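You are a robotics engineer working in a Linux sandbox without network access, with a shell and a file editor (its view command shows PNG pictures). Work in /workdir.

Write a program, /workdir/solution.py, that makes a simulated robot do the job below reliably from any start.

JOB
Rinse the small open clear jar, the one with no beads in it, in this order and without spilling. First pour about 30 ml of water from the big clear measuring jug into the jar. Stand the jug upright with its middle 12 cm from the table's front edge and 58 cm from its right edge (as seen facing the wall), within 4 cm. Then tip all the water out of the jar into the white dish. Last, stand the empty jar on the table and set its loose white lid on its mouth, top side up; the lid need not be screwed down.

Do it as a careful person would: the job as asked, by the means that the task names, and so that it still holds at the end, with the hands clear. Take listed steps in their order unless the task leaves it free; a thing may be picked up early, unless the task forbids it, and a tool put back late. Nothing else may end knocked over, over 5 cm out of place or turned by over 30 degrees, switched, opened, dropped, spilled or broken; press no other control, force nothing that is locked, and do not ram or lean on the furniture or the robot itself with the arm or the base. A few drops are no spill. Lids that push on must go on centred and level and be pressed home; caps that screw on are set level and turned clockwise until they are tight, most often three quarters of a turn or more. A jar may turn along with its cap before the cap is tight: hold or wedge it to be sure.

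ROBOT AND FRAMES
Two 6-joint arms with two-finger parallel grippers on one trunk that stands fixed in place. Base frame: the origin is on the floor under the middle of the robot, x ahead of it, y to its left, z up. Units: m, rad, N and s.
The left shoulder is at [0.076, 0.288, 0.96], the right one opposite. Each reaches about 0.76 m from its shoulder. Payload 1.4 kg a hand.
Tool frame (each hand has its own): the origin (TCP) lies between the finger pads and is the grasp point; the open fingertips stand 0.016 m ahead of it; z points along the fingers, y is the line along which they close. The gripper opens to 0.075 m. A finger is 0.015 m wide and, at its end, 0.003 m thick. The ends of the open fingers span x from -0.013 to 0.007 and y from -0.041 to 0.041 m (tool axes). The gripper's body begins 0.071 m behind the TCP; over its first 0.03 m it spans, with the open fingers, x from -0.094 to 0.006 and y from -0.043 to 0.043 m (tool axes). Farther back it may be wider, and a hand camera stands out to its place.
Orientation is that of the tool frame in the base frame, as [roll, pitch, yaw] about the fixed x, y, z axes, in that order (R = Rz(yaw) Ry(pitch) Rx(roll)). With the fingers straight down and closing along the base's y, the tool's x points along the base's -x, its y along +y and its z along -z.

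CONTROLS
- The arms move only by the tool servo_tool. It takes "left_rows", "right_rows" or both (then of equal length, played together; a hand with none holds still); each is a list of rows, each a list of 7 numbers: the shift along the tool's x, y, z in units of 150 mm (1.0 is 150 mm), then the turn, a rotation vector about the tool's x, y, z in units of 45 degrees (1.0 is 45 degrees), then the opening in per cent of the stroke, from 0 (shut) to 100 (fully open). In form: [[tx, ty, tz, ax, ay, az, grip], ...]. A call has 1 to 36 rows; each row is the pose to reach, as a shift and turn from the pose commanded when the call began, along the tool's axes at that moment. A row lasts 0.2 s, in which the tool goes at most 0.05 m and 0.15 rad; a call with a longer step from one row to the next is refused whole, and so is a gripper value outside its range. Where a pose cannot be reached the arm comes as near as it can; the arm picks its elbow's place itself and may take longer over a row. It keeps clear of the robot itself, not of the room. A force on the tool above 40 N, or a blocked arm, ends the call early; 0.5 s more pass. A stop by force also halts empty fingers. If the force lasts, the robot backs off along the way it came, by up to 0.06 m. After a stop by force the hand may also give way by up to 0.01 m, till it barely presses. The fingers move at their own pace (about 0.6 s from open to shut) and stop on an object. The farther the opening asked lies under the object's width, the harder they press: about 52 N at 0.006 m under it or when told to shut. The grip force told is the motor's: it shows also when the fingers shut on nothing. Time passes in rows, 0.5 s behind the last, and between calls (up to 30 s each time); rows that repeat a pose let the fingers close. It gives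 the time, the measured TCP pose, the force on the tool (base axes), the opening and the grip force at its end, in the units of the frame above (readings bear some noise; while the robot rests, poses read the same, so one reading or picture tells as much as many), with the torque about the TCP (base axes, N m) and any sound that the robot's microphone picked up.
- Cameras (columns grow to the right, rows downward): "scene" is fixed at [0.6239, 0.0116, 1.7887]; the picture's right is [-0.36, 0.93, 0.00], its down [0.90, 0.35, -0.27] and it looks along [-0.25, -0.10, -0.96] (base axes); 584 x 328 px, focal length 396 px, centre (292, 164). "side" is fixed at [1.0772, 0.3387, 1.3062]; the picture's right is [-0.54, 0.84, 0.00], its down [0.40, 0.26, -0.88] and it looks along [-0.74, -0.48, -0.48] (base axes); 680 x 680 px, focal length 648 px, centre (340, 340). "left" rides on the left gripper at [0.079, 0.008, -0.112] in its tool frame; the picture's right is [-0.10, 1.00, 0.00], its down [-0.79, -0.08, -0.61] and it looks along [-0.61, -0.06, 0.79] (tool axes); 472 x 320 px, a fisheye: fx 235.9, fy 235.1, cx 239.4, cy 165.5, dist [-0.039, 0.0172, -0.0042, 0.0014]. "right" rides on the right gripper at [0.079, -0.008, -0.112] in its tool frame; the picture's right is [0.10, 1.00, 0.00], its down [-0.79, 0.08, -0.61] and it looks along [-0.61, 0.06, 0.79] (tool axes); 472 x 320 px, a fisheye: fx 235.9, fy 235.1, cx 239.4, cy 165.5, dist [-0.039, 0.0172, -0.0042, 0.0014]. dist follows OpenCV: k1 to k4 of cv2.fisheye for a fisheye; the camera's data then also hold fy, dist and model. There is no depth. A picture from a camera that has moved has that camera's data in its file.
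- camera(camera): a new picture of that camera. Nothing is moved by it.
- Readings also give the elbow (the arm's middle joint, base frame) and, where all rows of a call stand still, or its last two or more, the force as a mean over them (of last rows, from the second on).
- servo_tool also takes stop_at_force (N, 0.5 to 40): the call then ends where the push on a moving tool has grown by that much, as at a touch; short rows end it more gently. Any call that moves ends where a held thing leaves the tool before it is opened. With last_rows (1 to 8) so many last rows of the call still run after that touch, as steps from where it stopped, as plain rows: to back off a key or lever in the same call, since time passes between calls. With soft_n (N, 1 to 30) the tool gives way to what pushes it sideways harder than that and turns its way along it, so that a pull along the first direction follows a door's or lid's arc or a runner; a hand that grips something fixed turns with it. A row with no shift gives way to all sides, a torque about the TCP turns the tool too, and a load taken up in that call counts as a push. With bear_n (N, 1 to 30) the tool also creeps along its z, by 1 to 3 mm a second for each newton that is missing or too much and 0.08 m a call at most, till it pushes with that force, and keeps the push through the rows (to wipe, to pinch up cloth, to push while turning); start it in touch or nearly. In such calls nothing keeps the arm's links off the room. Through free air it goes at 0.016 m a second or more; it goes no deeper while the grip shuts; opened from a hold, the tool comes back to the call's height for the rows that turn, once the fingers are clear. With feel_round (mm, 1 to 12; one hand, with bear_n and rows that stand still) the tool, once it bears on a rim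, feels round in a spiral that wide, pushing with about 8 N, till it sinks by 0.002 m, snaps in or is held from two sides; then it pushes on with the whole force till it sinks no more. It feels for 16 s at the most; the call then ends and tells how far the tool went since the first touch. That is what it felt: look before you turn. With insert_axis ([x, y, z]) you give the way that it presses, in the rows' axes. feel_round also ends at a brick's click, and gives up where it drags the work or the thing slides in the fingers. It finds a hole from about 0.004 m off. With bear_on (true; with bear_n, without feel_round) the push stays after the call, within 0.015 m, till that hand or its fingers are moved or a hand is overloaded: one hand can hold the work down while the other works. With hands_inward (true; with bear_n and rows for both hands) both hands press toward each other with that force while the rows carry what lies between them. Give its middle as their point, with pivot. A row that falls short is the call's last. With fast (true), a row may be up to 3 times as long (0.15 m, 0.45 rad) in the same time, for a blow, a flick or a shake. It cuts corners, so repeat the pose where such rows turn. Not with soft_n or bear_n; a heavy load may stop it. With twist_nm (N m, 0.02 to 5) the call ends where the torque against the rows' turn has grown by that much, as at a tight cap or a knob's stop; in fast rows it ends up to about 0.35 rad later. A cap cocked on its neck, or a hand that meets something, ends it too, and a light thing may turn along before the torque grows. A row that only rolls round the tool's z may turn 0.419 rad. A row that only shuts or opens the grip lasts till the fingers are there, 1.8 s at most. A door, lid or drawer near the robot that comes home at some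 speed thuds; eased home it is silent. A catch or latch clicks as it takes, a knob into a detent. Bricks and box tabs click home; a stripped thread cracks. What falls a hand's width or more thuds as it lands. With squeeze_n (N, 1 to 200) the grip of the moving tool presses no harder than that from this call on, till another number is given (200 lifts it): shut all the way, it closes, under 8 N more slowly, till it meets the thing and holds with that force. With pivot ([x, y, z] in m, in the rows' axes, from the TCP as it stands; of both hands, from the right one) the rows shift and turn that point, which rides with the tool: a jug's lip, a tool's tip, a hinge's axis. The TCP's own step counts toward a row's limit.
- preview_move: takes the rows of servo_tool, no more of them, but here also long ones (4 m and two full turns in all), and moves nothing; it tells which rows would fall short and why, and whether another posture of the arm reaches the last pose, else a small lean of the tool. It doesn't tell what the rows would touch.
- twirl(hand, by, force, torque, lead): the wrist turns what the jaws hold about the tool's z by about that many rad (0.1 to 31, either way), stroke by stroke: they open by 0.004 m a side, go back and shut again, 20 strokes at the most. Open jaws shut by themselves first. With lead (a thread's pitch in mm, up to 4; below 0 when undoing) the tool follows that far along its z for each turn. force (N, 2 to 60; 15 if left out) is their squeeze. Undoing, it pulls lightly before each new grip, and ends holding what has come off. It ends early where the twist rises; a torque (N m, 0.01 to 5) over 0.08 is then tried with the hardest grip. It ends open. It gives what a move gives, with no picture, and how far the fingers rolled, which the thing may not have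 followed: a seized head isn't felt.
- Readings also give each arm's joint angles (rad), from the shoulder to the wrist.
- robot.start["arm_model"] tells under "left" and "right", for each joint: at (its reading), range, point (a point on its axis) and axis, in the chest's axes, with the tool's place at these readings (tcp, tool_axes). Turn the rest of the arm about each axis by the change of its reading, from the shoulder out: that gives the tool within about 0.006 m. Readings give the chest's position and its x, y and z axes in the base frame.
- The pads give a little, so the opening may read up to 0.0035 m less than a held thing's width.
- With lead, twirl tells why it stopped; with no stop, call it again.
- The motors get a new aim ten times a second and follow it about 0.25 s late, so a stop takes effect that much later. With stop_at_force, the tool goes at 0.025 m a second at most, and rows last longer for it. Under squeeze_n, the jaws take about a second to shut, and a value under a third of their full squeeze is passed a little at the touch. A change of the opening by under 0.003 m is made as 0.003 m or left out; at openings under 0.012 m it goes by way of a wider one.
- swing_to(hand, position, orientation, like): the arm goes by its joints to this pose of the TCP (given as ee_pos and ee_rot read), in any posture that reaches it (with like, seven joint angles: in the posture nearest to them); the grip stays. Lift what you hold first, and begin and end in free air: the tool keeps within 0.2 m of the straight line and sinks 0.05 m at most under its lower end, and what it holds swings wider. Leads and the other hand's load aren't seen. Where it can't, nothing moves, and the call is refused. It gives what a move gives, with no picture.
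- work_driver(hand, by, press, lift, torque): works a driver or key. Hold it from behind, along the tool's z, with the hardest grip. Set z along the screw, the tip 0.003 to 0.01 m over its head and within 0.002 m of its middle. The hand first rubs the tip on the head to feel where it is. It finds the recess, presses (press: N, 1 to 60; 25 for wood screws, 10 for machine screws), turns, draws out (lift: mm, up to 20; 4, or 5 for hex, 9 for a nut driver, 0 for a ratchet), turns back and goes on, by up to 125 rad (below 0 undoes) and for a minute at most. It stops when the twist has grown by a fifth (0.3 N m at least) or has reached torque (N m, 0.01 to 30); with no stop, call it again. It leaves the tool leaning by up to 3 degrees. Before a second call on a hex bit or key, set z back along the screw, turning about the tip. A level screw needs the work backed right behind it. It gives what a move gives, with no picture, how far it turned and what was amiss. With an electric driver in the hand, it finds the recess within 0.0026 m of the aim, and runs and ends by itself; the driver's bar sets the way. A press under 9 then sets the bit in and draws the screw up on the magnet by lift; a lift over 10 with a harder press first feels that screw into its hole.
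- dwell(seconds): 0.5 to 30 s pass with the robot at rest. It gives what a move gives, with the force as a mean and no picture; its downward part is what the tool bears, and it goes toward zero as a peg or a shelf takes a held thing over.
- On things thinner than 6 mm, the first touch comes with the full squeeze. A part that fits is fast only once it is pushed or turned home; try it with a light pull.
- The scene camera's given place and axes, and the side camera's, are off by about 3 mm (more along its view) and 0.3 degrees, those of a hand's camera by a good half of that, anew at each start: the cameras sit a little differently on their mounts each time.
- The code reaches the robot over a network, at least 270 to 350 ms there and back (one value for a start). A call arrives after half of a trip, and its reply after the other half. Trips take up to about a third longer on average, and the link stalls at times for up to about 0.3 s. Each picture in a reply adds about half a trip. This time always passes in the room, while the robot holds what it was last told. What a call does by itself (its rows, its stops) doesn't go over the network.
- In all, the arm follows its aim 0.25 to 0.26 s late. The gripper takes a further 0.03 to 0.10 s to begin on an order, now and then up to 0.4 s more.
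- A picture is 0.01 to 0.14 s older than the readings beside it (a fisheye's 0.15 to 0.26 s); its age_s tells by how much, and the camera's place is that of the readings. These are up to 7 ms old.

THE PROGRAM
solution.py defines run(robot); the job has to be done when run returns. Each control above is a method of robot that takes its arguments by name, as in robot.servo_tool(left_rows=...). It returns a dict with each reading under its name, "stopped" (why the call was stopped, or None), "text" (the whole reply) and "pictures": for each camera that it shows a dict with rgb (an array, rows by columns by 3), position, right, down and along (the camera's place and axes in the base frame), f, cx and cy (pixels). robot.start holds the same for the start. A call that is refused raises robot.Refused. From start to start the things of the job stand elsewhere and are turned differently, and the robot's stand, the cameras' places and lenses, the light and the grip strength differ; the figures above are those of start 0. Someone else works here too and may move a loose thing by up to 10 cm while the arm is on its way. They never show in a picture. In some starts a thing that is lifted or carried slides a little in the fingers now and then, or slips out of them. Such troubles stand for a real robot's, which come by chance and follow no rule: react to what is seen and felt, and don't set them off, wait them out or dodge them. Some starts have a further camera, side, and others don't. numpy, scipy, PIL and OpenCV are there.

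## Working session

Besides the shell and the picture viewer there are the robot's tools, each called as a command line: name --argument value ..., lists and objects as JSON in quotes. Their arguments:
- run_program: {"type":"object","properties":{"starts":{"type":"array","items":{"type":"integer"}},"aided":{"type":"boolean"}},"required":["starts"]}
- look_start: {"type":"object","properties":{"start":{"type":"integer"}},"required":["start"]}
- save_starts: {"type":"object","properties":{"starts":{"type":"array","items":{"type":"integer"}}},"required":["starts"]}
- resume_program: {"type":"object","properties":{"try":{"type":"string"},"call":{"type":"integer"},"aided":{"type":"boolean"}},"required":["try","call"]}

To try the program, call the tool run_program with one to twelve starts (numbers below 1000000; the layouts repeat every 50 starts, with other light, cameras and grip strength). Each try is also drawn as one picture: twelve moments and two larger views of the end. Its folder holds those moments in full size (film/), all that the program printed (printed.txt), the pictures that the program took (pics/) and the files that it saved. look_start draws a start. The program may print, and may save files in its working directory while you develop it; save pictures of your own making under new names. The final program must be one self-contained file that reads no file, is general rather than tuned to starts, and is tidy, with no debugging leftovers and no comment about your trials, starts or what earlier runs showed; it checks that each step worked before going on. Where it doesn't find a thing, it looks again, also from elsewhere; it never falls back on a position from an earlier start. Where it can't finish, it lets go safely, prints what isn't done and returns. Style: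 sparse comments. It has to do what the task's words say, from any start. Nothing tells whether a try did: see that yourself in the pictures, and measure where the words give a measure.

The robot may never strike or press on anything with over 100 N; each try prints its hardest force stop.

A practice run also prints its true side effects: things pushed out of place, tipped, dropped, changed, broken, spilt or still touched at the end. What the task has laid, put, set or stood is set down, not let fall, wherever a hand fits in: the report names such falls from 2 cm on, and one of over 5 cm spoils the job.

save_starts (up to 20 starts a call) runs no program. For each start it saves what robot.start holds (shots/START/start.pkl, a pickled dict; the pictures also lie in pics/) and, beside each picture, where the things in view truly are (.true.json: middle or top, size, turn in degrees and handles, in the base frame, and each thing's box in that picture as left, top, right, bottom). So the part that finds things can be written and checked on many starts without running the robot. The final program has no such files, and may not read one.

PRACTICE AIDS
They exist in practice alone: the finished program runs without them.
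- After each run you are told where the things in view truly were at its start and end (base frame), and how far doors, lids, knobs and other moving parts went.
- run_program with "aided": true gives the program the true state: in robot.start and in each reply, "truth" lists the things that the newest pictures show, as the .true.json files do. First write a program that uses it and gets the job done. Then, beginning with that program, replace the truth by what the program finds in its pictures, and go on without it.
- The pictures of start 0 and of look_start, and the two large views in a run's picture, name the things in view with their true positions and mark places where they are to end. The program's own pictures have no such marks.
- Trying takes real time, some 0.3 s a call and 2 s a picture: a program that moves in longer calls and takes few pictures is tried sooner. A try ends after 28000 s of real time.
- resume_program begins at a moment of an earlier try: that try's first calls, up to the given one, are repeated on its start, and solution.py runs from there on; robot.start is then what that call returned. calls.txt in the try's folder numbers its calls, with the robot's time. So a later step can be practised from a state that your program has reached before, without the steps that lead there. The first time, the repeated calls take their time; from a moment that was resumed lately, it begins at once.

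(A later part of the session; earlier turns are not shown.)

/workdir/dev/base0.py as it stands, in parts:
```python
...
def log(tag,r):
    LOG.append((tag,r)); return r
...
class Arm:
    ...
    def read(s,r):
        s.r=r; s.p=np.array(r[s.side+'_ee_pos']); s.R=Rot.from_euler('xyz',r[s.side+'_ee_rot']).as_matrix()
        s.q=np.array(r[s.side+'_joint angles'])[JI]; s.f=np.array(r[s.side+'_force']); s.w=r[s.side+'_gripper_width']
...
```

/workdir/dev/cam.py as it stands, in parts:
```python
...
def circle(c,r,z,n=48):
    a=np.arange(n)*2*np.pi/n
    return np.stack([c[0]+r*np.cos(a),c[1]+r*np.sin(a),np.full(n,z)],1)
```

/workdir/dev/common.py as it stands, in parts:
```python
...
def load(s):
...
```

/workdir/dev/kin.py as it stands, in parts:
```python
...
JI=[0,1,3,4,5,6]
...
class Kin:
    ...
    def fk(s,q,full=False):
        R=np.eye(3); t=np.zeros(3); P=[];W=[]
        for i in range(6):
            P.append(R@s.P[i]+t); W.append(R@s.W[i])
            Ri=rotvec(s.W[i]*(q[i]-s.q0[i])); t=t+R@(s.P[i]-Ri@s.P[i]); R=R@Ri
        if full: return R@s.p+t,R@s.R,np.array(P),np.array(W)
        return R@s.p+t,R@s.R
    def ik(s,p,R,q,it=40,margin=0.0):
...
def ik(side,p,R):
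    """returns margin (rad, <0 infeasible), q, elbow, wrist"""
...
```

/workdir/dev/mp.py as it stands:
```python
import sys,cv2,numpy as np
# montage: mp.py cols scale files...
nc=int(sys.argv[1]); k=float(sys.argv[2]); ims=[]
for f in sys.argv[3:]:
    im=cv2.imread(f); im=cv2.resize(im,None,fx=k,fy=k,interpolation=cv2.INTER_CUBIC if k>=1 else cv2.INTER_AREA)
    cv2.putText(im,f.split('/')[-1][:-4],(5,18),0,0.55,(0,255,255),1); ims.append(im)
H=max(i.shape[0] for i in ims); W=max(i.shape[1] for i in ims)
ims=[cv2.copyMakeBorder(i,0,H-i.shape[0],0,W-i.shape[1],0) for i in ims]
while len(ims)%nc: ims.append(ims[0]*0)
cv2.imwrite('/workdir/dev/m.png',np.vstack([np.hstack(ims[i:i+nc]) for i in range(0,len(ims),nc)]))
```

```bash
cd /workdir; head -52 runs/005_start1/printed.txt | cut -c1-170; cd runs/005_start1/pics; ls *.png | tr '\n' ' '; python3 /workdir/dev/mp.py 3 0.9 $(ls *_side.png | tail -n +2)
```

```text
(np.float64(0.8293830536874278), array([ 0.24280397,  0.26364096,  2.22461695, -0.11718004, -0.17083611,
       -0.17338512]))
swing 1.4 [ 1.3  1.  -1.1] [0.27 0.31 0.18]
in right t 3.8 err [-4.  -0.5 -0.3] [-0.35  0.48 -0.31] F [-4.7 -1.   2. ] [0.0, 0.03, -0.07] w 0.075 None []
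grip right t 5.3 err [-2.8 -0.4  0.4] [-0.51  0.19  0.21] F [-2.6  0.4  3. ] [-0.14, 0.04, -0.03] w 0.0217 None []
      [0.547, -0.219, 0.833] 180.0 0 [[0.467, -0.219, 0.84]] [0.76, 0.906] in tool [-38.3   0.3  69.7] []
lift right t 8.2 err [-21.1  -4.8 -28.5] [-1.82  5.78  0.25] F [ 0.2  0.3 -6.5] [-0.07, 0.15, -0.03] w 0.0217 None []
      [0.525, -0.224, 0.841] 180.0 9 [[0.446, -0.223, 0.86]] [0.756, 0.926] in tool [-33.8   0.5  73.4] []
      [0.525, -0.224, 0.841] 180.0 9 [[0.447, -0.223, 0.861]] [0.756, 0.926] in tool [-33.    0.5  73.6] []
[ 0.1  0.1 -6.4] [-0.03, 0.15, 0.02]
tilt15 right t 15.3 err [-13.1  -2.8 -12.4] [-0.75  2.9   0.09] F [-7.8 -1.  -5.3] [-0.06, 0.05, -0.04] w 0.0216 None []
      [0.526, -0.22, 0.854] 180.0 30 [[0.46, -0.22, 0.901]] [0.746, 0.962] in tool [-22.4   2.5  79.4] []
tilt30 right t 17.6 err [ -9.6  -1.2 -12.6] [-0.82  3.02  0.13] F [-12.6  -2.3  -8.5] [-0.1, 0.08, -0.02] w 0.0216 None []
      [0.526, -0.219, 0.859] 179.0 46 [[0.475, -0.219, 0.922]] [0.745, 0.973] in tool [-21.6   2.2  80.3] []
tilt45 right t 19.2 err [-12.7  -0.3 -16.5] [-0.6  -4.99  0.06] F [-15.5  -2.3  -8.4] [-0.07, 0.06, 0.0] w 0.0216 None []
      [0.534, -0.219, 0.865] 179.0 53 [[0.491, -0.219, 0.934]] [0.751, 0.979] in tool [-22.8   1.1  80.7] []
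tilt45.3 right t 21.5 err [-13.2  -1.1 -16.6] [-0.61 -5.17  0.01] F [-14.2  -2.   -7.6] [-0.05, 0.05, -0.03] w 0.0216 None []
      [0.534, -0.219, 0.865] 179.0 53 [[0.491, -0.219, 0.934]] [0.751, 0.979] in tool [-23.    1.9  80.7] []
tilt45.6 right t 22.6 err [-13.4  -0.8 -17.2] [-0.61 -5.47  0.01] F [-7.6 -1.3 -6.4] [-0.05, 0.05, -0.04] w 0.0216 None []
      [0.534, -0.219, 0.865] 179.0 53 [[0.491, -0.219, 0.933]] [0.751, 0.979] in tool [-22.9   1.6  80.4] []
tilt45.9 right t 23.6 err [-13.8  -0.8 -17.4] [-0.61 -5.77  0.01] F [-6.8 -0.4 -6.3] [-0.05, 0.1, 0.0] w 0.0216 None []
      [0.534, -0.219, 0.865] 179.0 53 [[0.491, -0.219, 0.933]] [0.751, 0.979] in tool [-22.9   1.6  80.4] []
tilt46.2 right t 24.7 err [-13.9  -0.3 -18.9] [-0.61 -6.07  0.01] F [ 3.5  0.4 -3. ] [0.02, 0.1, 0.01] w 0.0216 None []
      [0.534, -0.219, 0.863] 179.0 53 [[0.492, -0.219, 0.932]] [0.749, 0.977] in tool [-22.5   1.1  81.1] []
tilt46.5 right t 25.8 err [-16.   -0.5 -19.3] [-0.38 -6.03 -0.04] F [-5.9 -1.6 -6.2] [-0.08, 0.08, -0.02] w 0.0216 None []
      [0.532, -0.218, 0.863] 179.0 54 [[0.49, -0.218, 0.932]] [0.749, 0.977] in tool [-22.6   2.   80.7] []
tilt46.8 right t 26.8 err [-16.3  -0.6 -19.5] [-0.38 -6.33 -0.04] F [-4.9 -1.2 -5. ] [-0.08, 0.09, -0.04] w 0.0216 None []
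      [0.532, -0.219, 0.863] 179.0 54 [[0.49, -0.218, 0.932]] [0.749, 0.977] in tool [-22.5   1.1  80.8] []
back right t 31.1 err [ 3.8  1.8 -5.1] [  1.1  -10.02  -0.1 ] F [3.  1.2 2.8] [0.02, -0.04, -0.08] w 0.0216 None []
      [0.543, -0.215, 0.85] -180.0 21 [[0.471, -0.217, 0.885]] [0.748, 0.952] in tool [ 3.2  1.2 82.5] []
down right t 33.2 err [14.1  3.5  3.1] [  0.65 -11.5    0.27] F [-2.4 -0.3  4. ] [-0.19, -0.16, -0.02] w 0.0216 None []
      [0.566, -0.215, 0.835] 180.0 3 [[0.486, -0.215, 0.843]] [0.759, 0.911] in tool [-24.   -0.2  78.1] []
grip right t 34.4 err [ 8.7  2.7 -3.9] [ 0.59 -9.89  0.05] F [-0.4 -1.1  2.7] [0.0, -0.08, 0.04] w 0.0447 None []
      [0.565, -0.213, 0.832] -179.0 0 [[0.485, -0.215, 0.84]] [0.76, 0.905] in tool [-32.    3.   78.7] []
out right t 35.9 err [ -3.3   0.6 -24.3] [ 0.45 -8.    0.17] F [ 6.4  0.5 -1.3] [0.04, -0.1, 0.05] w 0.0447 None []
(np.float64(0.7548049034207509), array([ 0.06191533,  0.708702  ,  1.29497591,  0.61474401, -0.02222552,
       -0.0385116 ]))
up right t 37.7 err [-16.4  -1.6 -29.7] [ 0.21 -7.2   0.15] F [-0.1 -2.2 -3.3] [0.03, -0.1, 0.07] w 0.0447 None []
pre right t 39.6 err [-12.    0.5  -4.4] [ 0.06 -8.62 -0.27] F [-8.3  0.  -3.1] [-0.02, -0.13, -0.04] w 0.0447 None []
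in right t 42.0 err [-6.9 -1.5  0.7] [-0.   -7.93 -0.36] F [-5.2  0.4  0.7] [-0.02, 0.08, -0.02] w 0.0447 None []
grip right t 43.8 err [-3.5 -0.1  3.3] [ 0.19 -8.33 -0.34] F [-4.5  0.8 -0.1] [0.06, -0.04, -0.04] w 0.0056 None []
      [0.559, -0.217, 0.833] -171.0 0 [[0.48, -0.229, 0.84]] [0.76, 0.906] in tool [46.1 52.9 30.3] []
lift right t 46.7 err [-25.8  -3.6 -37.2] [-0.87 -1.82  0.15] F [-0.4  0.2 -8.5] [-0.15, -0.07, 0.0] w 0.0056 None []
      [0.53, -0.223, 0.841] -171.0 7 [[0.452, -0.235, 0.858]] [0.758, 0.924] in tool [48.1 51.6 32.5] []
      [0.531, -0.223, 0.842] -171.0 7 [[0.453, -0.235, 0.859]] [0.759, 0.925] in tool [47.3 52.2 32.6] []
[ 0.2  0.7 -7.3] [-0.14, -0.11, -0.01]
tilt15 right t 53.8 err [-15.2  -4.2 -11.7] [-1.36 -5.95  0.26] F [-10.   -0.8  -5.6] [-0.23, -0.17, 0.01] w 0.0056 None []
      [0.546, -0.224, 0.87] -171.0 18 [[0.473, -0.235, 0.901]] [0.775, 0.966] in tool [46.4 51.6 32.8] []
tilt30 right t 55.2 err [-21.6  -4.8  -6.6] [ -1.09 -17.85   0.45] F [-0.7  1.1 -3. ] [-0.26, -0.13, -0.03] w 0.0056 None []
      [0.55, -0.224, 0.872] -171.0 21 [[0.479, -0.236, 0.907]] [0.773, 0.97] in tool [46.  52.  32.6] []
tilt45 right t 56.5 err [-33.5  -4.4  -2.1] [ -0.85 -32.1    0.65] F [ 1.6 -0.8 -3.5] [-0.3, -0.13, 0.03] w 0.0056 None []
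      [0.549, -0.224, 0.868] -171.0 21 [[0.478, -0.236, 0.904]] [0.769, 0.968] in tool [45.6 51.5 33.5] []
000_left.png 000_right.png 000_scene.png 000_side.png 002_right.png 006_side.png 007_right.png 011_side.png 012_right.png 017_side.png 018_right.png 031_scene.png 034_right.png 038_side.png 039_right.png 043_side.png 044_right.png 049_side.png 050_right.png 
```

View /workdir/dev/m.png

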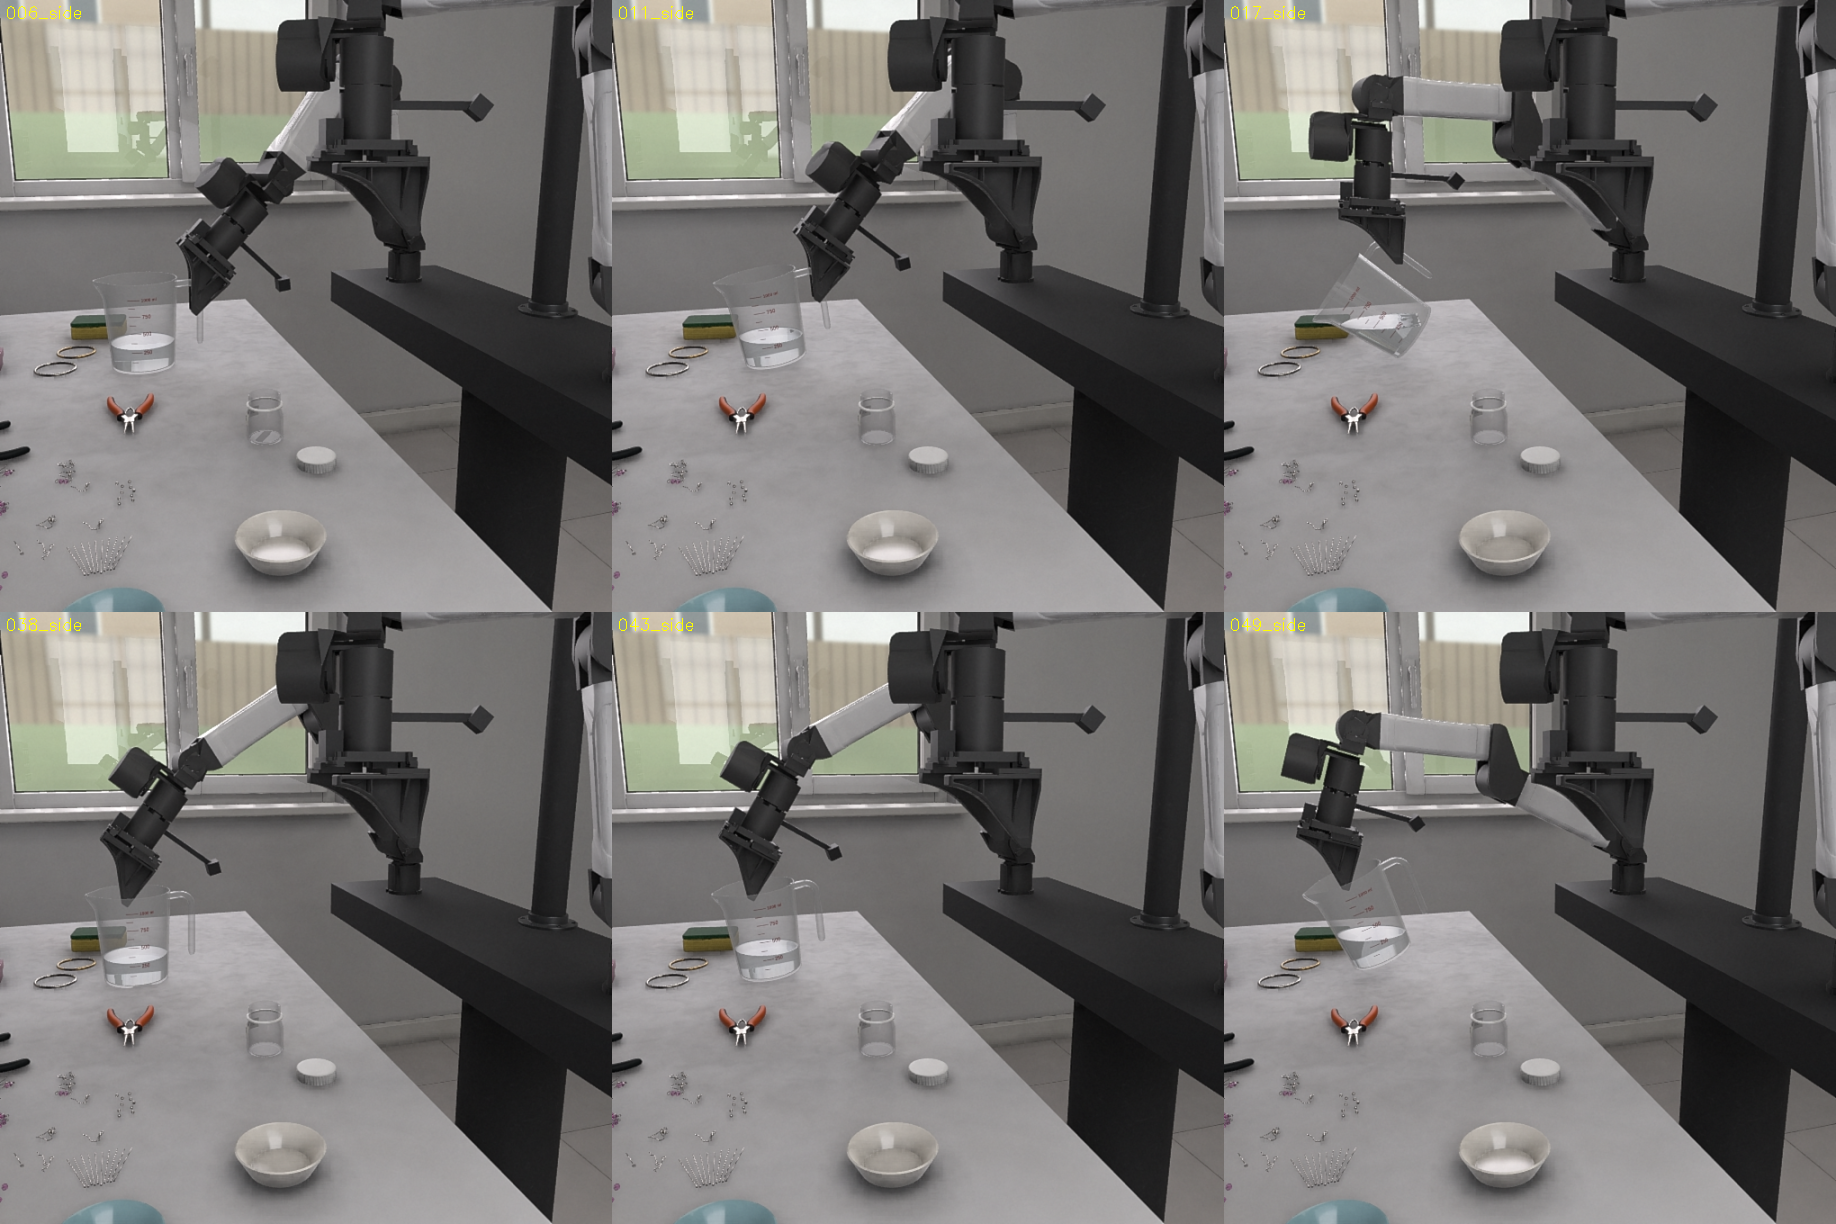

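```bash
cd /workdir; cat > dev/t.py <<'E'
exec(open('/workdir/dev/common.py').read())
L=pickle.load(open('runs/005_start1/log.pkl','rb')); d,T=load(1); K=Kin(d,'right')
for t,r in L[1:]:
    if 'cmd' in r and t in('swing','in','grip','lift','tilt15','tilt30'):
        m,qc=ik('right',*r['cmd']); p=np.array(r['right_ee_pos']); R=Rot.from_euler('xyz',r['right_ee_rot']).as_matrix()
        _,qm=ik('right',p,R); q=np.array(r['right_joint angles'])[JI]
        _,_,P,W=K.fk(q,True); j=[x for x in r['truth'] if x['name']=='water jug'][0]
        com=np.array(j['centre'])+[0.012,0,-0.03]
        tau=np.einsum('ij,ij->i',np.cross(com-P,[0,0,-6.0]),W)
        print(t,'dq',np.degrees(qm-qc).round(2),'tau',tau.round(2),'k',(tau/(qm-qc)).round(0)[1:4])
for t,r in L[1:]:
    if t in('tilt45',): print(r['text'][-600:])
E
python3 dev/t.py; cd runs/005_start1/pics; python3 /workdir/dev/mp.py 3 1.35 002_right.png 007_right.png 018_right.png 034_right.png 039_right.png 050_right.png
```

```text
swing dq [-0.11  0.54 -0.42  0.11  0.44 -0.03] tau [ 0.    2.89  2.91  1.57 -0.26  0.01] k [ 306. -397.  838.]
in dq [ 0.26 -0.49  0.38  0.71 -0.56 -0.26] tau [ 0.    2.9   2.5   1.32 -0.19 -0.  ] k [-338.  373.  107.]
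grip dq [ 0.2  -0.48  0.38  0.35 -0.31  0.33] tau [ 0.    2.9   2.5   1.32 -0.19 -0.  ] k [-348.  379.  214.]
lift dq [ 0.19  1.76  1.91  2.33 -0.23  0.29] tau [ 0.    2.77  2.47  1.17 -0.2  -0.  ] k [90. 74. 29.]
tilt15 dq [ 0.04  0.15  1.79  1.03 -0.09  0.1 ] tau [ 0.    2.78  2.28  0.81 -0.12 -0.01] k [1035.   73.   45.]
tilt30 dq [ 0.17  0.88  1.28  0.97 -0.26  0.01] tau [ 0.    2.79  1.85  0.33 -0.05 -0.  ] k [182.  83.  20.]
grip dq [  0.87   1.04   8.15 -19.08  -1.84   0.91] tau [ 0.    3.01  2.57  1.56 -0.17 -0.01] k [167.  18.  -5.]
in dq [  0.09  -7.76  15.81 -15.96  -0.67  -0.1 ] tau [ 0.    3.01  2.15  0.72  0.25 -0.21] k [-22.   8.  -3.]
grip dq [  0.18  -7.48  14.93 -15.76  -0.57  -0.24] tau [ 0.    2.97  2.11  0.67  0.23 -0.2 ] k [-23.   8.  -2.]
lift dq [  0.1   -6.87  20.28 -15.19  -0.82   0.55] tau [ 0.    2.79  1.95  0.48  0.24 -0.16] k [-23.   6.  -2.]
tilt15 dq [  0.2  -15.82  31.9  -21.95  -1.61   0.59] tau [ 0.    2.89  1.66  0.16  0.26 -0.1 ] k [-10.   3.  -0.]
tilt30 dq [  0.28  -7.39   8.64 -19.02  -2.02   0.49] tau [ 0.    2.91  1.51  0.07  0.26 -0.08] k [-23.  10.  -0.]
grip dq [  0.38 -16.08  48.76 -69.49  -1.31   1.01] tau [ 0.    3.2   2.54  1.44  0.1  -0.27] k [-11.   3.  -1.]
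2193, 0.9434]
right_ee_rot: [-3.131, 0.087, -3.14]
right_force: [-15.5, -2.3, -8.4]
right_ft_torque: [-0.07, 0.06, 0.0]
right_gripper_width: 0.0216
right_finger_force: 51.7
right_joint angles: [0.173, 0.93, 0.0, 0.606, 1.522, 1.595, 0.171]
right_elbow: [0.2879, -0.2601, 1.1179]
right hand out of reach, approached as far as the arm can: row 4 (row 4: joint 4 at its end (1 is at the shoulder); short by 0.003 m and 0.035 rad)
right joints allow a turn about the tool's z of: [1.92, -2.269]
chest position: [0.0002, -0.0, 0.9601]
chest axes: [[1.0, 0.0, -0.0001], [0.0, 1.0, 0.0], [0.0001, 0.0, 1.0]]
.9147]
right_ee_rot: [-3.114, 0.298, -3.112]
right_force: [1.6, -0.8, -3.5]
right_ft_torque: [-0.3, -0.13, 0.03]
right_gripper_width: 0.0056
right_finger_force: 51.9
right_joint angles: [0.059, 1.126, 0.0, 0.349, 1.372, 1.607, 0.028]
right_elbow: [0.3179, -0.2851, 1.0739]
right hand out of reach, approached as far as the arm can: row 2 (row 2: the arm can't take that pose from this posture; short by 0.006 m and 0.087 rad)
right joints allow a turn about the tool's z of: [2.094, -2.094]
chest position: [0.0002, -0.0, 0.9601]
chest axes: [[1.0, 0.0, -0.0001], [0.0, 1.0, 0.0], [0.0001, 0.0, 1.0]]
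```

View /workdir/dev/m.png

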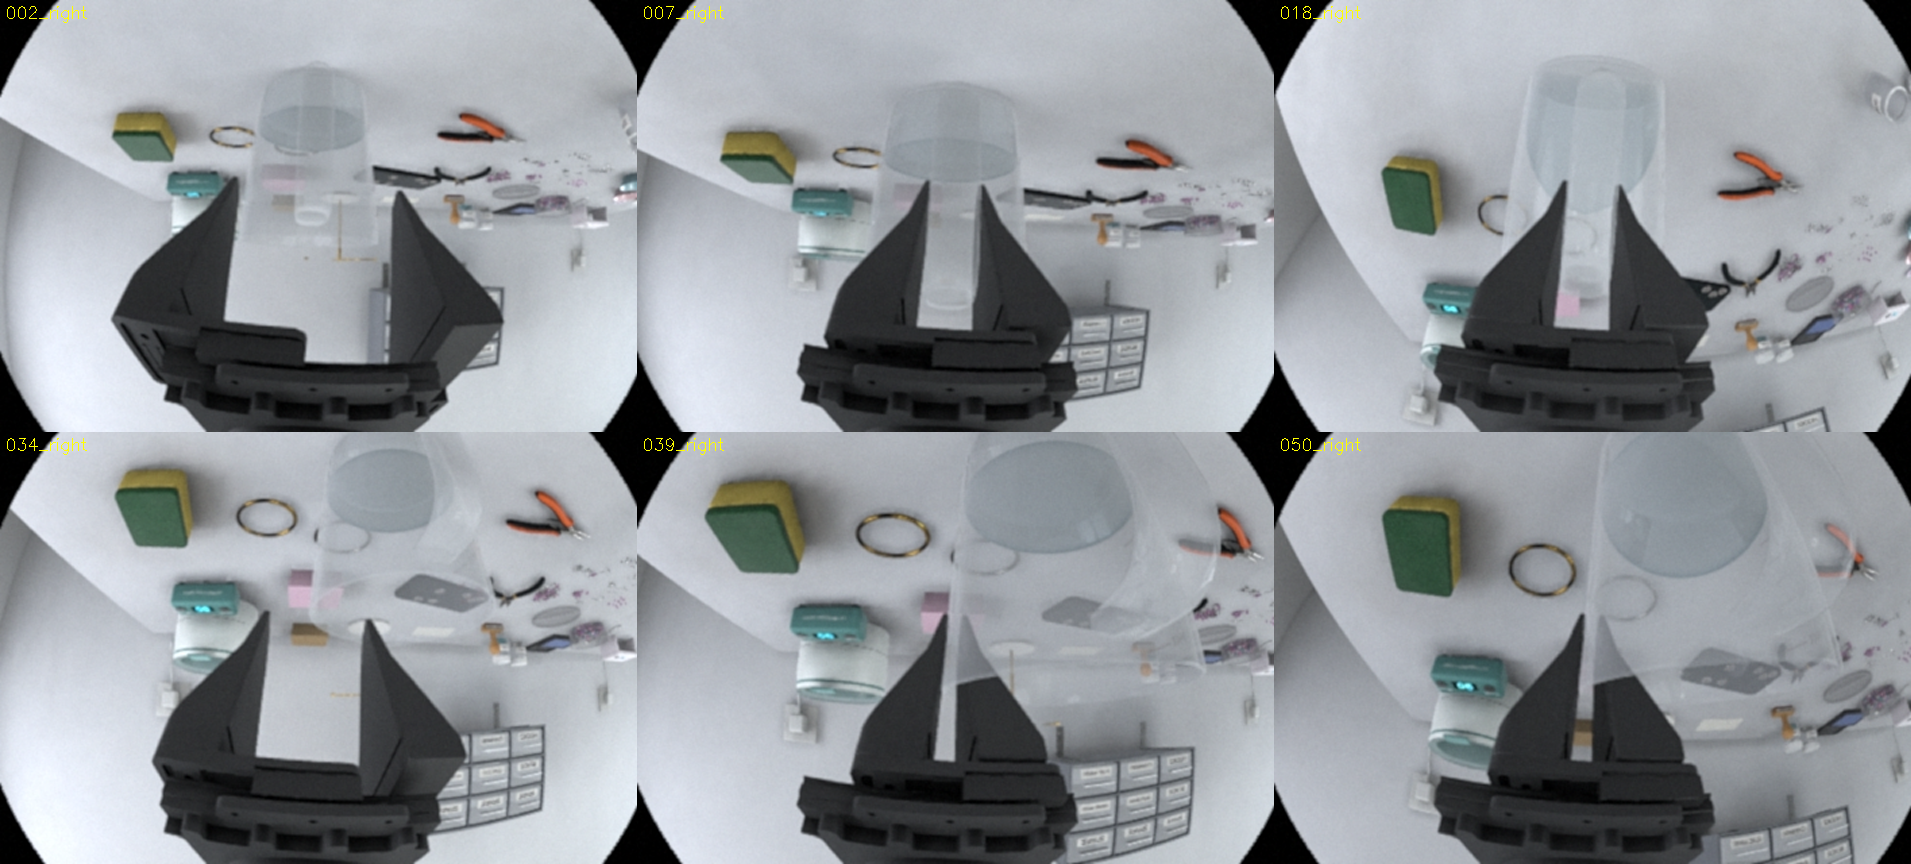

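```bash
cd /workdir; mkdir -p parts; cat > parts/a_geom.py <<'E'
import cv2
import numpy as np
from scipy import ndimage
from scipy.spatial.transform import Rotation

RAD = np.pi / 180
UP = np.array([0.0, 0.0, 1.0])
TABLE_Z = 0.76


# ---------------------------------------------------------------- geometry

def turn(v):
    angle = np.sqrt(v[0] * v[0] + v[1] * v[1] + v[2] * v[2])
    if angle < 1e-12:
        return np.eye(3)
    x, y, z = v[0] / angle, v[1] / angle, v[2] / angle
    k = np.array([[0, -z, y], [z, 0, -x], [-y, x, 0]])
    return np.eye(3) + np.sin(angle) * k + (1 - np.cos(angle)) * (k @ k)


def turn_of(rot):
    return Rotation.from_matrix(rot).as_rotvec()


def rot_x(a):
    c, s = np.cos(a), np.sin(a)
    return np.array([[1, 0, 0], [0, c, -s], [0, s, c]])


def rot_y(a):
    c, s = np.cos(a), np.sin(a)
    return np.array([[c, 0, s], [0, 1, 0], [-s, 0, c]])


def rot_z(a):
    c, s = np.cos(a), np.sin(a)
    return np.array([[c, -s, 0], [s, c, 0], [0, 0, 1]])


def pose(p=(0, 0, 0), rot=np.eye(3)):
    t = np.eye(4)
    t[:3, :3], t[:3, 3] = rot, p
    return t


def inv(t):
    return pose(-t[:3, :3].T @ t[:3, 3], t[:3, :3].T)


def apply(t, points):
    return np.asarray(points, float) @ t[:3, :3].T + t[:3, 3]


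def shifted(t, by):
    return pose(t[:3, 3] + by, t[:3, :3])


def heading(a):
    return np.array([np.cos(a), np.sin(a), 0.0])


def wrap(a):
    return (a + np.pi) % (2 * np.pi) - np.pi


def on_table(xy, yaw=0.0, height=0.0):
    return pose((xy[0], xy[1], TABLE_Z + height), rot_z(yaw))


def ring(radius, z, n=36):
    a = np.arange(n) * 2 * np.pi / n
    return np.stack([radius * np.cos(a), radius * np.sin(a), np.full(n, z)], 1)


def between(a, b, t, pivot=(0, 0, 0)):
    rot = a[:3, :3] @ turn(t * turn_of(a[:3, :3].T @ b[:3, :3]))
    point = (1 - t) * apply(a, pivot) + t * apply(b, pivot)
    return pose(point - rot @ np.asarray(pivot, float), rot)


E
cat > parts/b_kin.py <<'E'
# -------------------------------------------------------------- kinematics

DOWN = np.diag([-1.0, 1.0, -1.0])
BASES = {"left": np.array([0.06, 0.3, 0.96]), "right": np.array([0.06, -0.3, 0.96])}
SHOULDER_OUT, UPPER_ARM, FOREARM, WRIST = 0.02, 0.264, (0.245, 0.0, 0.06), 0.074
WRIST_TO_TCP = np.array([0.044, 0.0, 0.1663])
LOW = np.array([-2.5, -1.536, 0.5, -1.536, -1.536, -2.059])
HIGH = np.array([2.5, 2.059, 3.054, 1.536, 1.536, 2.059])


def aim(yaw, lean):
    """Fingers down, leaning by `lean` toward `yaw`, with the camera behind them."""
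    return rot_z(yaw) @ rot_y(-lean) @ DOWN


def chain(side, q):
    """The tool's pose, and a point and the axis of each joint."""
    plane = rot_z(q[0])
    shoulder = BASES[side] + plane[:, 0] * SHOULDER_OUT
    elbow = shoulder + plane @ rot_y(q[1])[:, 2] * UPPER_ARM
    pitch = elbow + plane @ rot_y(q[1] + q[2] - np.pi / 2) @ FOREARM
    link = plane @ rot_y(q[1] + q[2] + q[3] - np.pi)
    wrist = pitch - link[:, 2] * WRIST
    hand = link @ rot_x(q[4])
    rot = hand @ rot_z(q[5]) @ DOWN
    points = np.array([BASES[side], shoulder, elbow, pitch, wrist, wrist])
    axes = np.array([UP, plane[:, 1], plane[:, 1], plane[:, 1], link[:, 0], hand[:, 2]])
    return pose(wrist + rot @ WRIST_TO_TCP, rot), points, axes


def joints(side, tool):
    """Joint angles for a tool pose; beyond reach the elbow's angle falls under its limit."""
    w = tool[:3, 3] - tool[:3, :3] @ WRIST_TO_TCP - BASES[side]
    yaw = np.arctan2(w[1], w[0])
    m = rot_z(-yaw) @ tool[:3, :3] @ DOWN
    pitch = np.arctan2(m[0, 2], m[2, 2])
    u = np.hypot(w[0], w[1]) + WRIST * np.sin(pitch) - SHOULDER_OUT
    v = w[2] + WRIST * np.cos(pitch)
    fore = np.hypot(FOREARM[0], FOREARM[2])
    cos = (u * u + v * v - UPPER_ARM ** 2 - fore ** 2) / (2 * UPPER_ARM * fore)
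    bend = np.arccos(max(cos, -1.0)) if cos < 1 else 1 - cos
    q1 = np.arctan2(u, v) - np.arctan2(fore * np.sin(bend), UPPER_ARM + fore * np.cos(bend))
    q2 = bend + np.arctan2(FOREARM[2], FOREARM[0])
    return np.array([yaw, q1, q2, pitch + np.pi - q1 - q2,
                     -np.arcsin(np.clip(m[1, 2], -1, 1)), np.arctan2(m[1, 0], m[1, 1])])


def margin(q):
    return min((q - LOW).min(), (HIGH - q).min())


E
cat > parts/c_arm.py <<'E'
# --------------------------------------------------------------------- arm

STIFFNESS = np.array([80.0, 80.0, 80.0, 35.0, 15.0, 15.0])
FRICTION = np.array([0.25, 0.5, 0.4, 0.4, 0.45, 0.3]) * RAD
STROKE = 0.075


class Arm:
    """Follows joint paths, leading the command by the joints' sag and friction."""

    def __init__(self, robot, side):
        self.robot, self.side = robot, side
        self.take(robot.start)
        self.command = self.q.copy()
        self.goal = self.q.copy()
        self.bias = np.zeros(6)
        self.drag = np.zeros(6)
        self.opening = self.width
        self.weight, self.weight_at = 0.0, np.zeros(3)

    def take(self, reply):
        self.reply = reply
        rot = Rotation.from_euler("xyz", reply[self.side + "_ee_rot"]).as_matrix()
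        self.tool = pose(reply[self.side + "_ee_pos"], rot)
        self.q = joints(self.side, self.tool)
        self.force = np.array(reply[self.side + "_force"])
        self.width = reply[self.side + "_gripper_width"]

    @property
    def target(self):
        return chain(self.side, self.goal)[0]

    def sag(self, q):
        tool, points, axes = chain(self.side, q)
        torque = np.cross(apply(tool, self.weight_at) - points, UP * self.weight)
        return (torque * axes).sum(1) / STIFFNESS

    def send(self, commands, **options):
        start = inv(chain(self.side, self.command)[0])
        rows = []
        for q in commands:
            step = start @ chain(self.side, q)[0]
            rows.append([*(step[:3, 3] / 0.15), *(turn_of(step[:3, :3]) / (np.pi / 4)),
                         min(100.0, 100 * self.opening / STROKE)])
        self.take(self.robot.servo_tool(**{self.side + "_rows": np.array(rows).tolist()}, **options))
        self.command = commands[-1]

    def follow(self, path, learn=True, **options):
        before, previous, commands = self.q.copy(), self.q.copy(), []
        for q in path:
            step = q - previous
            moving = np.abs(step) > 0.04 * RAD
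            self.drag[moving] = np.sign(step[moving])
            previous = np.where(moving, q, previous)
            lead = self.sag(q) + self.bias + self.drag * FRICTION
            commands.append(np.clip(q + lead, LOW + 0.004, HIGH - 0.004))
        for i in range(0, len(commands), 36):
            self.send(commands[i:i + 36], **options)
        self.goal = path[-1].copy()
        if learn:
            slid = np.abs(self.q - before) > 0.1 * RAD
            seen = self.command - self.q - self.sag(self.q) - self.drag * FRICTION
            self.bias = np.where(slid, seen, self.bias + 0.5 * (seen - self.bias))

    def line(self, tool, speed=0.12, pivot=(0, 0, 0)):
        start = self.target
        length = max(np.linalg.norm(tool[:3, 3] - start[:3, 3]),
                     0.3 * np.linalg.norm(turn_of(start[:3, :3].T @ tool[:3, :3])))
        n = int(np.ceil(1.5 * length / (0.2 * speed) + 1e-6))
        t = np.arange(1, n + 1) / n
        return [joints(self.side, between(start, tool, s, pivot)) for s in t * t * (3 - 2 * t)]

    def move(self, tool, speed=0.12, pivot=(0, 0, 0), **options):
        self.follow(self.line(tool, speed, pivot), **options)

    def grip(self, opening, **options):
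        self.opening = opening
        self.send([self.command], **options)


E
cat > dev/dbg.py <<'E'
import pickle as _pk, time as _tm
LOG=[]
class Spy:
    def __init__(s,r): s._r=r; s.start=r.start; s.last=r.start; LOG.append(('start',{},r.start,{}))
    def __getattr__(s,n):
        f=getattr(s._r,n)
        def g(**kw):
            r=f(**kw); s.last=r; LOG.append((n,kw,r,{}))
            if 'out of reach' in r.get('text','') or r.get('stopped'): print('!!',len(LOG)-1,r.get('stopped'),[l for l in r['text'].split('\n') if 'reach' in l or 'clear' in l])
            return r
        return g
def note(**kw): LOG[-1][3].update(kw)
def truth(r,name):
    c=[t for t in r.get('truth',[]) if t['name']==name]
    if name=='sorting dish':
        tb=[t for t in LOG[0][2]['truth'] if t['name']=='work table'][0]['top'][:2]
        c=[t for t in c if min(np.linalg.norm(np.array(t['centre'][:2])-tb-o) for o in ([-.07,.33],[.01,.42]))>0.01]
    return c[0] if c else None
def true_jug(r):
    """pose from centre, handle, yaw, tilt"""
    from scipy.optimize import least_squares
    t=truth(r,'water jug')
    if t is None: return None
    c=np.array(t['centre']); h=np.array(t['handles'][0]); return t,c,h
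def state(A,tag=''):
    e=inv(A.target)@A.tool
    note(tag=tag,side=A.side,cmd=A.command.copy(),goal=A.goal.copy(),q=A.q.copy(),drag=A.drag.copy(),sag=A.sag(A.q),bias=A.bias.copy())
    print(len(LOG)-1,tag,A.side[0],'t%.1f'%A.reply['clock'],'dp',np.round((A.tool[:3,3]-A.target[:3,3])*1e3,1),'dq',np.round((A.q-A.goal)/RAD,2),'bias',np.round(A.bias/RAD,1),'m%.2f'%margin(A.command),'w',A.width)
def dump(): _pk.dump(LOG,open('log.pkl','wb'))
np.set_printoptions(precision=4,suppress=True,linewidth=200)
E
cat > dev/p3.py <<'E'
def run(robot):
    try: main(Spy(robot))
    finally: dump()
def jugshow(R):
    t=truth(R.robot.last,'water jug')
    print('     jug',t['centre'],t['yaw'],t['tilt'],t['handles'],'in tool',np.round(1e3*apply(inv(R.tool),t['centre']),1),np.round(1e3*apply(inv(R.tool),t['handles'][0]),1),'F',R.force,R.reply['right_ft_torque'])
def main(robot):
    L,R=Arm(robot,'left'),Arm(robot,'right')
    t=truth(robot.start,'water jug'); a=t['yaw']*RAD+np.pi
    J=on_table(np.array(t['centre'])+0.0145*heading(a),a)
    jar=np.array(truth(robot.start,'spare bead jar')['centre'])
    R.move(shifted(R.target,[-0.03,0,0.10])); state(R,'up')
    b=90*RAD
    G=pose(rot_z(b)@[0.0565,0,0.117],rot_z(b)@rot_y(3*RAD)@aim(90*RAD,0*RAD))
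    print(joints('right',J@G),margin(joints('right',J@G)))
    R.grip(0.045)
    R.move(J@G@pose([0,0,-0.065])); state(R,'pre'); robot.camera(camera='right')
    R.move(J@G,speed=0.06); state(R,'in'); jugshow(R)
    R.grip(0); R.send([R.command]); state(R,'grip'); jugshow(R); robot.camera(camera='right')
    t=truth(robot.last,'water jug'); a=t['yaw']*RAD+np.pi
    J=on_table(np.array(t['centre'])+0.0145*heading(a),a)
    H=inv(R.tool)@J
    R.goal=R.q.copy()
    R.weight,R.weight_at=6.0,apply(H,[0,0,0.045])
    R.move(shifted(R.target,[0,0,0.03]),speed=0.04); state(R,'lift'); jugshow(R)
    R.move(R.target); state(R,'again'); jugshow(R); robot.camera(camera='right')
    lip=np.array([0.0715,0,0.145]); az=np.arctan2(-0.3-jar[1],0.06-jar[0])+15*RAD
    def at(tilt,off=(0,0,0)):
        rot=rot_z(az)@rot_y(tilt*RAD); return pose(np.array([jar[0],jar[1],0.76+0.09])+off-rot@lip,rot)@inv(H)
    R.move(at(35,(0,-0.1,0.07)),speed=0.08); state(R,'35'); jugshow(R)
    R.move(at(45,(0,0,0.04)),speed=0.06); state(R,'45'); jugshow(R); robot.camera(camera='right')
    R.move(at(55,(0,0,0.01)),speed=0.04); state(R,'55'); jugshow(R)
    R.move(R.target); state(R,'again'); jugshow(R)
    for cam in('right','scene','side'): robot.camera(camera=cam)
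    j=np.array([jar[0],jar[1],0.8])
    for i,(yaw,lean,d) in enumerate(((-75,0,0.17),(-75,25,0.2),(-60,15,0.19))):
        rot=aim(yaw*RAD,lean*RAD); v=rot@[-0.42,0,0.907]
        T=pose(j+[0,0,0.01]-d*v-rot@[0.079,0,-0.112],rot); print(T[:3,3],margin(joints('left',T)))
        if i==0: L.move(shifted(T,[0,0.03,0.08]))
        L.move(T); state(L,'look'); robot.camera(camera='left')
    for tilt in np.arange(57,67.1,1):
        R.move(at(tilt,(0,0,0.0)),speed=0.02); state(R,str(tilt)); jugshow(R); robot.camera(camera='left'); robot.camera(camera='side')
        if tilt in(60,63,66): robot.camera(camera='right'); robot.camera(camera='scene')
E
cat parts/a_geom.py parts/b_kin.py parts/c_arm.py dev/dbg.py dev/p3.py > solution.py; python3 - <<'E'
exec(open('/workdir/solution.py').read())
import pickle
d=pickle.load(open('/workdir/shots/46/start.pkl','rb'))
class Fake:
    start=d
for side in('left','right'):
    A=Arm(Fake,side); print(A.q,d[side+'_joint angles'],(inv(A.tool)@chain(side,A.q)[0]).round(5)[:3,3])
E
```

```text
[-0.4243  0.0846  1.5281  1.5387 -0.0026  0.4187] [0.424, 0.086, 0.0, 1.527, 1.539, 1.567, 0.419] [ 0.  0. -0.]
[ 0.0049  0.1388  2.0671  0.9397 -0.0086  0.0037] [0.005, 0.14, 0.0, 2.066, 0.939, 1.58, -0.003] [ 0. -0. -0.]
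```

run_program --starts '[46]' --aided true

```text
start 46: the program crashed; ended at 24 s after 13 calls; force stops 0; side effects: jug is still touched; picture: runs/006_start46/film.png
truly, at the start (base frame, m): water jug middle [0.467, -0.252, 0.832], turned 21.0 degrees; spare bead jar middle [0.492, 0.079, 0.789], turned 76.0 degrees; work table top [0.7, 0.05, 0.76], turned -90.0 degrees; sorting dish middle [0.451, 0.248, 0.772], turned 173.0 degrees; jar lid middle [0.4, 0.15, 0.766], turned -90.0 degrees; sponge middle [0.63, -0.48, 0.776]; round-nose pliers handle middle [0.582, -0.055, 0.766], turned to -0.0 degrees (shut 0.0, open 15.0); brass bangle middle [0.67, -0.37, 0.762], turned -90.0 degrees; round-nose pliers middle [0.607, -0.051, 0.766], turned -90.0 degrees; steel bangle middle [0.7, -0.285, 0.762], turned -90.0 degrees
truly, at the end (base frame, m): water jug middle [0.488, 0.02, 0.848], turned 51.0 degrees; spare bead jar middle [0.489, 0.098, 0.789], turned 65.0 degrees; work table top [0.7, 0.05, 0.76], turned -90.0 degrees; sorting dish middle [0.451, 0.248, 0.772], turned 173.0 degrees; jar lid middle [0.4, 0.15, 0.766], turned -90.0 degrees; round-nose pliers handle middle [0.582, -0.055, 0.766], turned to -0.0 degrees (shut 0.0, open 15.0); round-nose pliers middle [0.607, -0.051, 0.766], turned -90.0 degrees; ear hook middle [0.671, 0.07, 0.761], turned 9.0 degrees; ear hook middle [0.67, 0.069, 0.761], turned -166.0 degrees; ear hook middle [0.67, 0.095, 0.761], turned -92.0 degrees; flat-nose pliers handle middle [0.784, 0.025, 0.764], turned to -0.0 degrees (shut 0.0, open 24.0); flat-nose pliers middle [0.789, -0.014, 0.765], turned -90.0 degrees; heart charm middle [0.803, -0.072, 0.77], turned 25.0 degrees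; heart charm middle [0.81, -0.041, 0.77], turned -172.0 degrees; heart charm middle [0.8, -0.122, 0.77], turned 20.0 degrees; heart charm middle [0.817, -0.055, 0.77], turned -93.0 degrees
truly, parts that move: round-nose pliers handle turns from 0 (shut) to 15 (open) degrees: -0 at the start, -0 to -0 on the way, -0 at the end; cleaner time key slides from 0 (shut) to 2 (open) mm: -0 at the start, -0 to -0 on the way, -0 at the end; cleaner start key slides from 0 (shut) to 2 (open) mm: -0 at the start, -0 to -0 on the way, -0 at the end; flat-nose pliers handle turns from 0 (shut) to 24 (open) degrees: -0 at the start, -0 to -0 on the way, -0 at the end
2.4 dp [3.2 0.8 1. ] dq [ 0.3   0.12 -0.52 -0.22 -0.48 -0.13] bias [-0.1  0.3  0.  -0.1  0.4  0.1] m0.31 w 0.0064
     jug [0.479, -0.253, 0.833] 11.0 1 [[0.558, -0.238, 0.839]] in tool [-21.9  49.7  47.2] [-101.    35.4   41.2] F [ 0.2 -0.6  2.9] [0.08, -0.26, 0.06]
9 lift r t14.9 dp [ 2.1  1.4 -1.7] dq [ 0.1   0.35 -0.27 -0.31  0.21 -0.04] bias [-0.2  0.1  0.3  0.2  0.2  0.1] m0.17 w 0.0062
     jug [0.482, -0.253, 0.86] 11.0 0 [[0.561, -0.238, 0.867]] in tool [-22.   47.9  48.7] [-101.2   33.5   42. ] F [ 0.1 -1.1 -6.7] [-0.15, -0.01, 0.03]
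10 again r t15.9 dp [ 0.1 -1.5 -0.1] dq [-0.25 -0.19  0.32 -0.29  0.19  0.31] bias [ 0.1  0.3 -0.   0.4  0.1 -0.2] m0.17 w 0.0062
     jug [0.48, -0.253, 0.861] 11.0 1 [[0.559, -0.238, 0.868]] in tool [-23.1  50.5  49.4] [-102.3   36.2   42.6] F [ 9.8  0.6 -2.1] [-0.15, -0.05, -0.02]
12 35 r t23.6 dp [-45.5 -38.9 -53.7] dq [-1.22 -6.52 22.06  1.46 -0.64 -0.74] bias [ 1.3  6.5  2.8 -2.   0.5  0.4] m0.00 w 0.0062
     jug [0.488, 0.02, 0.848] 51.0 18 [[0.535, 0.078, 0.878]] in tool [-21.5  48.2  46.9] [-100.9   35.3   43.5] F [-4.8 -7.3 11.5] [-0.41, 0.47, 0.15]
Traceback (most recent call last):
  File "solution.py", line 244, in run
    try: main(Spy(robot))
         ~~~~^^^^^^^^^^^^
  File "solution.py", line 273, in main
    R.move(at(45,(0,0,0.04)),speed=0.06); state(R,'45'); jugshow(R); robot.camera(camera='right')
    ~~~~~~^^^^^^^^^^^^^^^^^^^^^^^^^^^^^^
  File "solution.py", line 206, in move
    self.follow(self.line(tool, speed, pivot), **options)
    ~~~~~~~~~~~^^^^^^^^^^^^^^^^^^^^^^^^^^^^^^^^^^^^^^^^^^
  File "solution.py", line 190, in follow
    self.send(commands[i:i + 36], **options)
    ~~~~~~~~~^^^^^^^^^^^^^^^^^^^^^^^^^^^^^^^
  File "solution.py", line 177, in send
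    self.take(self.robot.servo_tool(**{self.side + "_rows": np.array(rows).tolist()}, **options))
              ~~~~~~~~~~~~~~~~~~~~~^^^^^^^^^^^^^^^^^^^^^^^^^^^^^^^^^^^^^^^^^^^^^^^^^^^^^^^^^^^^^
  File "solution.py", line 220, in g
    r=f(**kw); s.last=r; LOG.append((n,kw,r,{}))
Refused: row 1 steps farther than a row can; nothing moved
```

```bash
cd /workdir; cat > dev/common.py <<'E'
import pickle,json,glob,os,sys
for f in sorted(glob.glob('/workdir/parts/*.py')): exec(open(f).read())
np.set_printoptions(precision=4,suppress=True,linewidth=180)
STARTS=sorted(int(x) for x in os.listdir('/workdir/shots') if os.path.exists(f'/workdir/shots/{x}/start.pkl'))
def load(s):
    d=pickle.load(open(f'/workdir/shots/{s}/start.pkl','rb')); T={}
    for f in glob.glob(f'/workdir/shots/{s}/pics/*.true.json'):
        for t in json.load(open(f))['things']:
            if t['name']=='sorting dish': T.setdefault('dishes',[]).append(t)
            else: T[t['name']]=t
    tb=np.array(T['work table']['top'][:2])
    T['sorting dish']=[t for t in T['dishes'] if min(np.linalg.norm(np.array(t['centre'][:2])-tb-o) for o in ([-.07,.33],[.01,.42]))>0.01][0]
    return d,T
def big(rgb,k): return cv2.resize(np.ascontiguousarray(rgb[:,:,::-1]),None,fx=k,fy=k,interpolation=cv2.INTER_CUBIC)
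def dots(im,uv,k,col=(0,0,255),r=1,off=(0,0)):
    for u,v in np.asarray(uv).reshape(-1,2):
        if abs(u)<5000 and abs(v)<5000: cv2.circle(im,(int(round(((u-off[0]+0.5)*k-0.5)*8)),int(round(((v-off[1]+0.5)*k-0.5)*8))),int(r*8),col,-1,cv2.LINE_AA,3)
def grid(ims,nc,f='/workdir/dev/m.png'):
    H=max(i.shape[0] for i in ims); W=max(i.shape[1] for i in ims)
    ims=[cv2.copyMakeBorder(i if i.ndim==3 else cv2.cvtColor(i,cv2.COLOR_GRAY2BGR),0,H-i.shape[0],0,W-i.shape[1],0) for i in ims]
    while len(ims)%nc: ims.append(ims[0]*0)
    cv2.imwrite(f,np.vstack([np.hstack(ims[i:i+nc]) for i in range(0,len(ims),nc)]))
def label(im,t): cv2.putText(im,str(t),(4,16),0,0.5,(0,255,255),1); return im
def runlog(n): return pickle.load(open(glob.glob(f'/workdir/runs/{int(n):03d}_*')[0]+'/log.pkl','rb'))
E
cat > dev/t.py <<'E'
exec(open('/workdir/dev/common.py').read())
lip=np.array([0.0715,0,0.145])
def G(b,s,phi): return pose(rot_z(b)@[0.0565,0,0.117],rot_z(b)@rot_y(3*RAD)@aim(s*90*RAD,phi))
jar=np.array([0.47,-0.02])
print('beta s lean | feasible pour azimuths (tilt 20..74) | upright ok | wrist rel jar at mid az | torsion')
for b in (-150,-120,-90,-60,60,90,120,150):
  for s in(1,-1):
    for phi in (0,25,45):
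        g=G(b*RAD,s,phi*RAD); ok=[];up=[]
        def T(az,t):
            rot=rot_z(az*RAD)@rot_y(t*RAD); return pose(np.r_[jar,0.85+max(0,60-t)*0.0018]-rot@lip,rot)@g
        for az in range(-180,180,10):
            if min(margin(joints('right',T(az,t))) for t in(25,40,55,65,74))>0.12:
                ok.append(az)
                if margin(joints('right',T(az,0)))>0.1: up.append(az)
        if len(ok)>3:
            az=ok[len(ok)//2]; t=T(az,66); w=t[:3,3]-t[:3,:3]@WRIST_TO_TCP
            J=t@inv(g); tq=np.cross(apply(J,[0.015,0,0.055])-t[:3,3],[0,0,-6])@t[:3,:3]
            print(b,s,phi,'|',ok[0],ok[-1],len(ok),'|',len(up),'|',az,(w-np.r_[jar,0.76]).round(2),tq.round(2))
E
python3 dev/t.py
```

```text
beta s lean | feasible pour azimuths (tilt 20..74) | upright ok | wrist rel jar at mid az | torsion
-150 1 45 | 100 150 6 | 4 | 130 [-0.06  0.    0.29] [ 0.02 -0.16  0.19]
-150 -1 25 | -130 -60 8 | 3 | -90 [-0.06 -0.08  0.25] [0.18 0.16 0.08]
-120 -1 25 | -160 -90 8 | 2 | -120 [-0.11 -0.05  0.22] [0.12 0.28 0.22]
-90 -1 0 | -120 -60 7 | 1 | -90 [-0.07 -0.08  0.25] [-0.14  0.32  0.29]
-60 1 25 | -80 -50 4 | 3 | -60 [-0.01 -0.12  0.21] [ 0.37 -0.28  0.11]
-60 1 45 | -80 -20 7 | 6 | -50 [-0.03 -0.11  0.24] [ 0.38 -0.28 -0.03]
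-60 -1 0 | -150 -70 9 | 2 | -110 [-0.11 -0.06  0.22] [-0.29  0.28  0.25]
60 1 0 | -180 170 9 | 2 | -140 [-0.02 -0.12  0.22] [ 0.29  0.28 -0.25]
60 -1 25 | 110 150 5 | 4 | 130 [-0.12  0.03  0.21] [-0.37 -0.28 -0.11]
60 -1 45 | 90 150 7 | 6 | 120 [-0.12  0.01  0.24] [-0.38 -0.28  0.03]
90 1 0 | -180 170 7 | 1 | 140 [-0.1   0.    0.25] [ 0.14  0.32 -0.29]
120 1 25 | -180 170 8 | 2 | -140 [-0.03 -0.12  0.22] [-0.12  0.28 -0.22]
150 1 25 | -180 170 8 | 3 | 140 [-0.1   0.01  0.25] [-0.18  0.16 -0.08]
150 -1 45 | -80 -30 6 | 4 | -50 [-0.01 -0.06  0.29] [-0.02 -0.16 -0.19]
```

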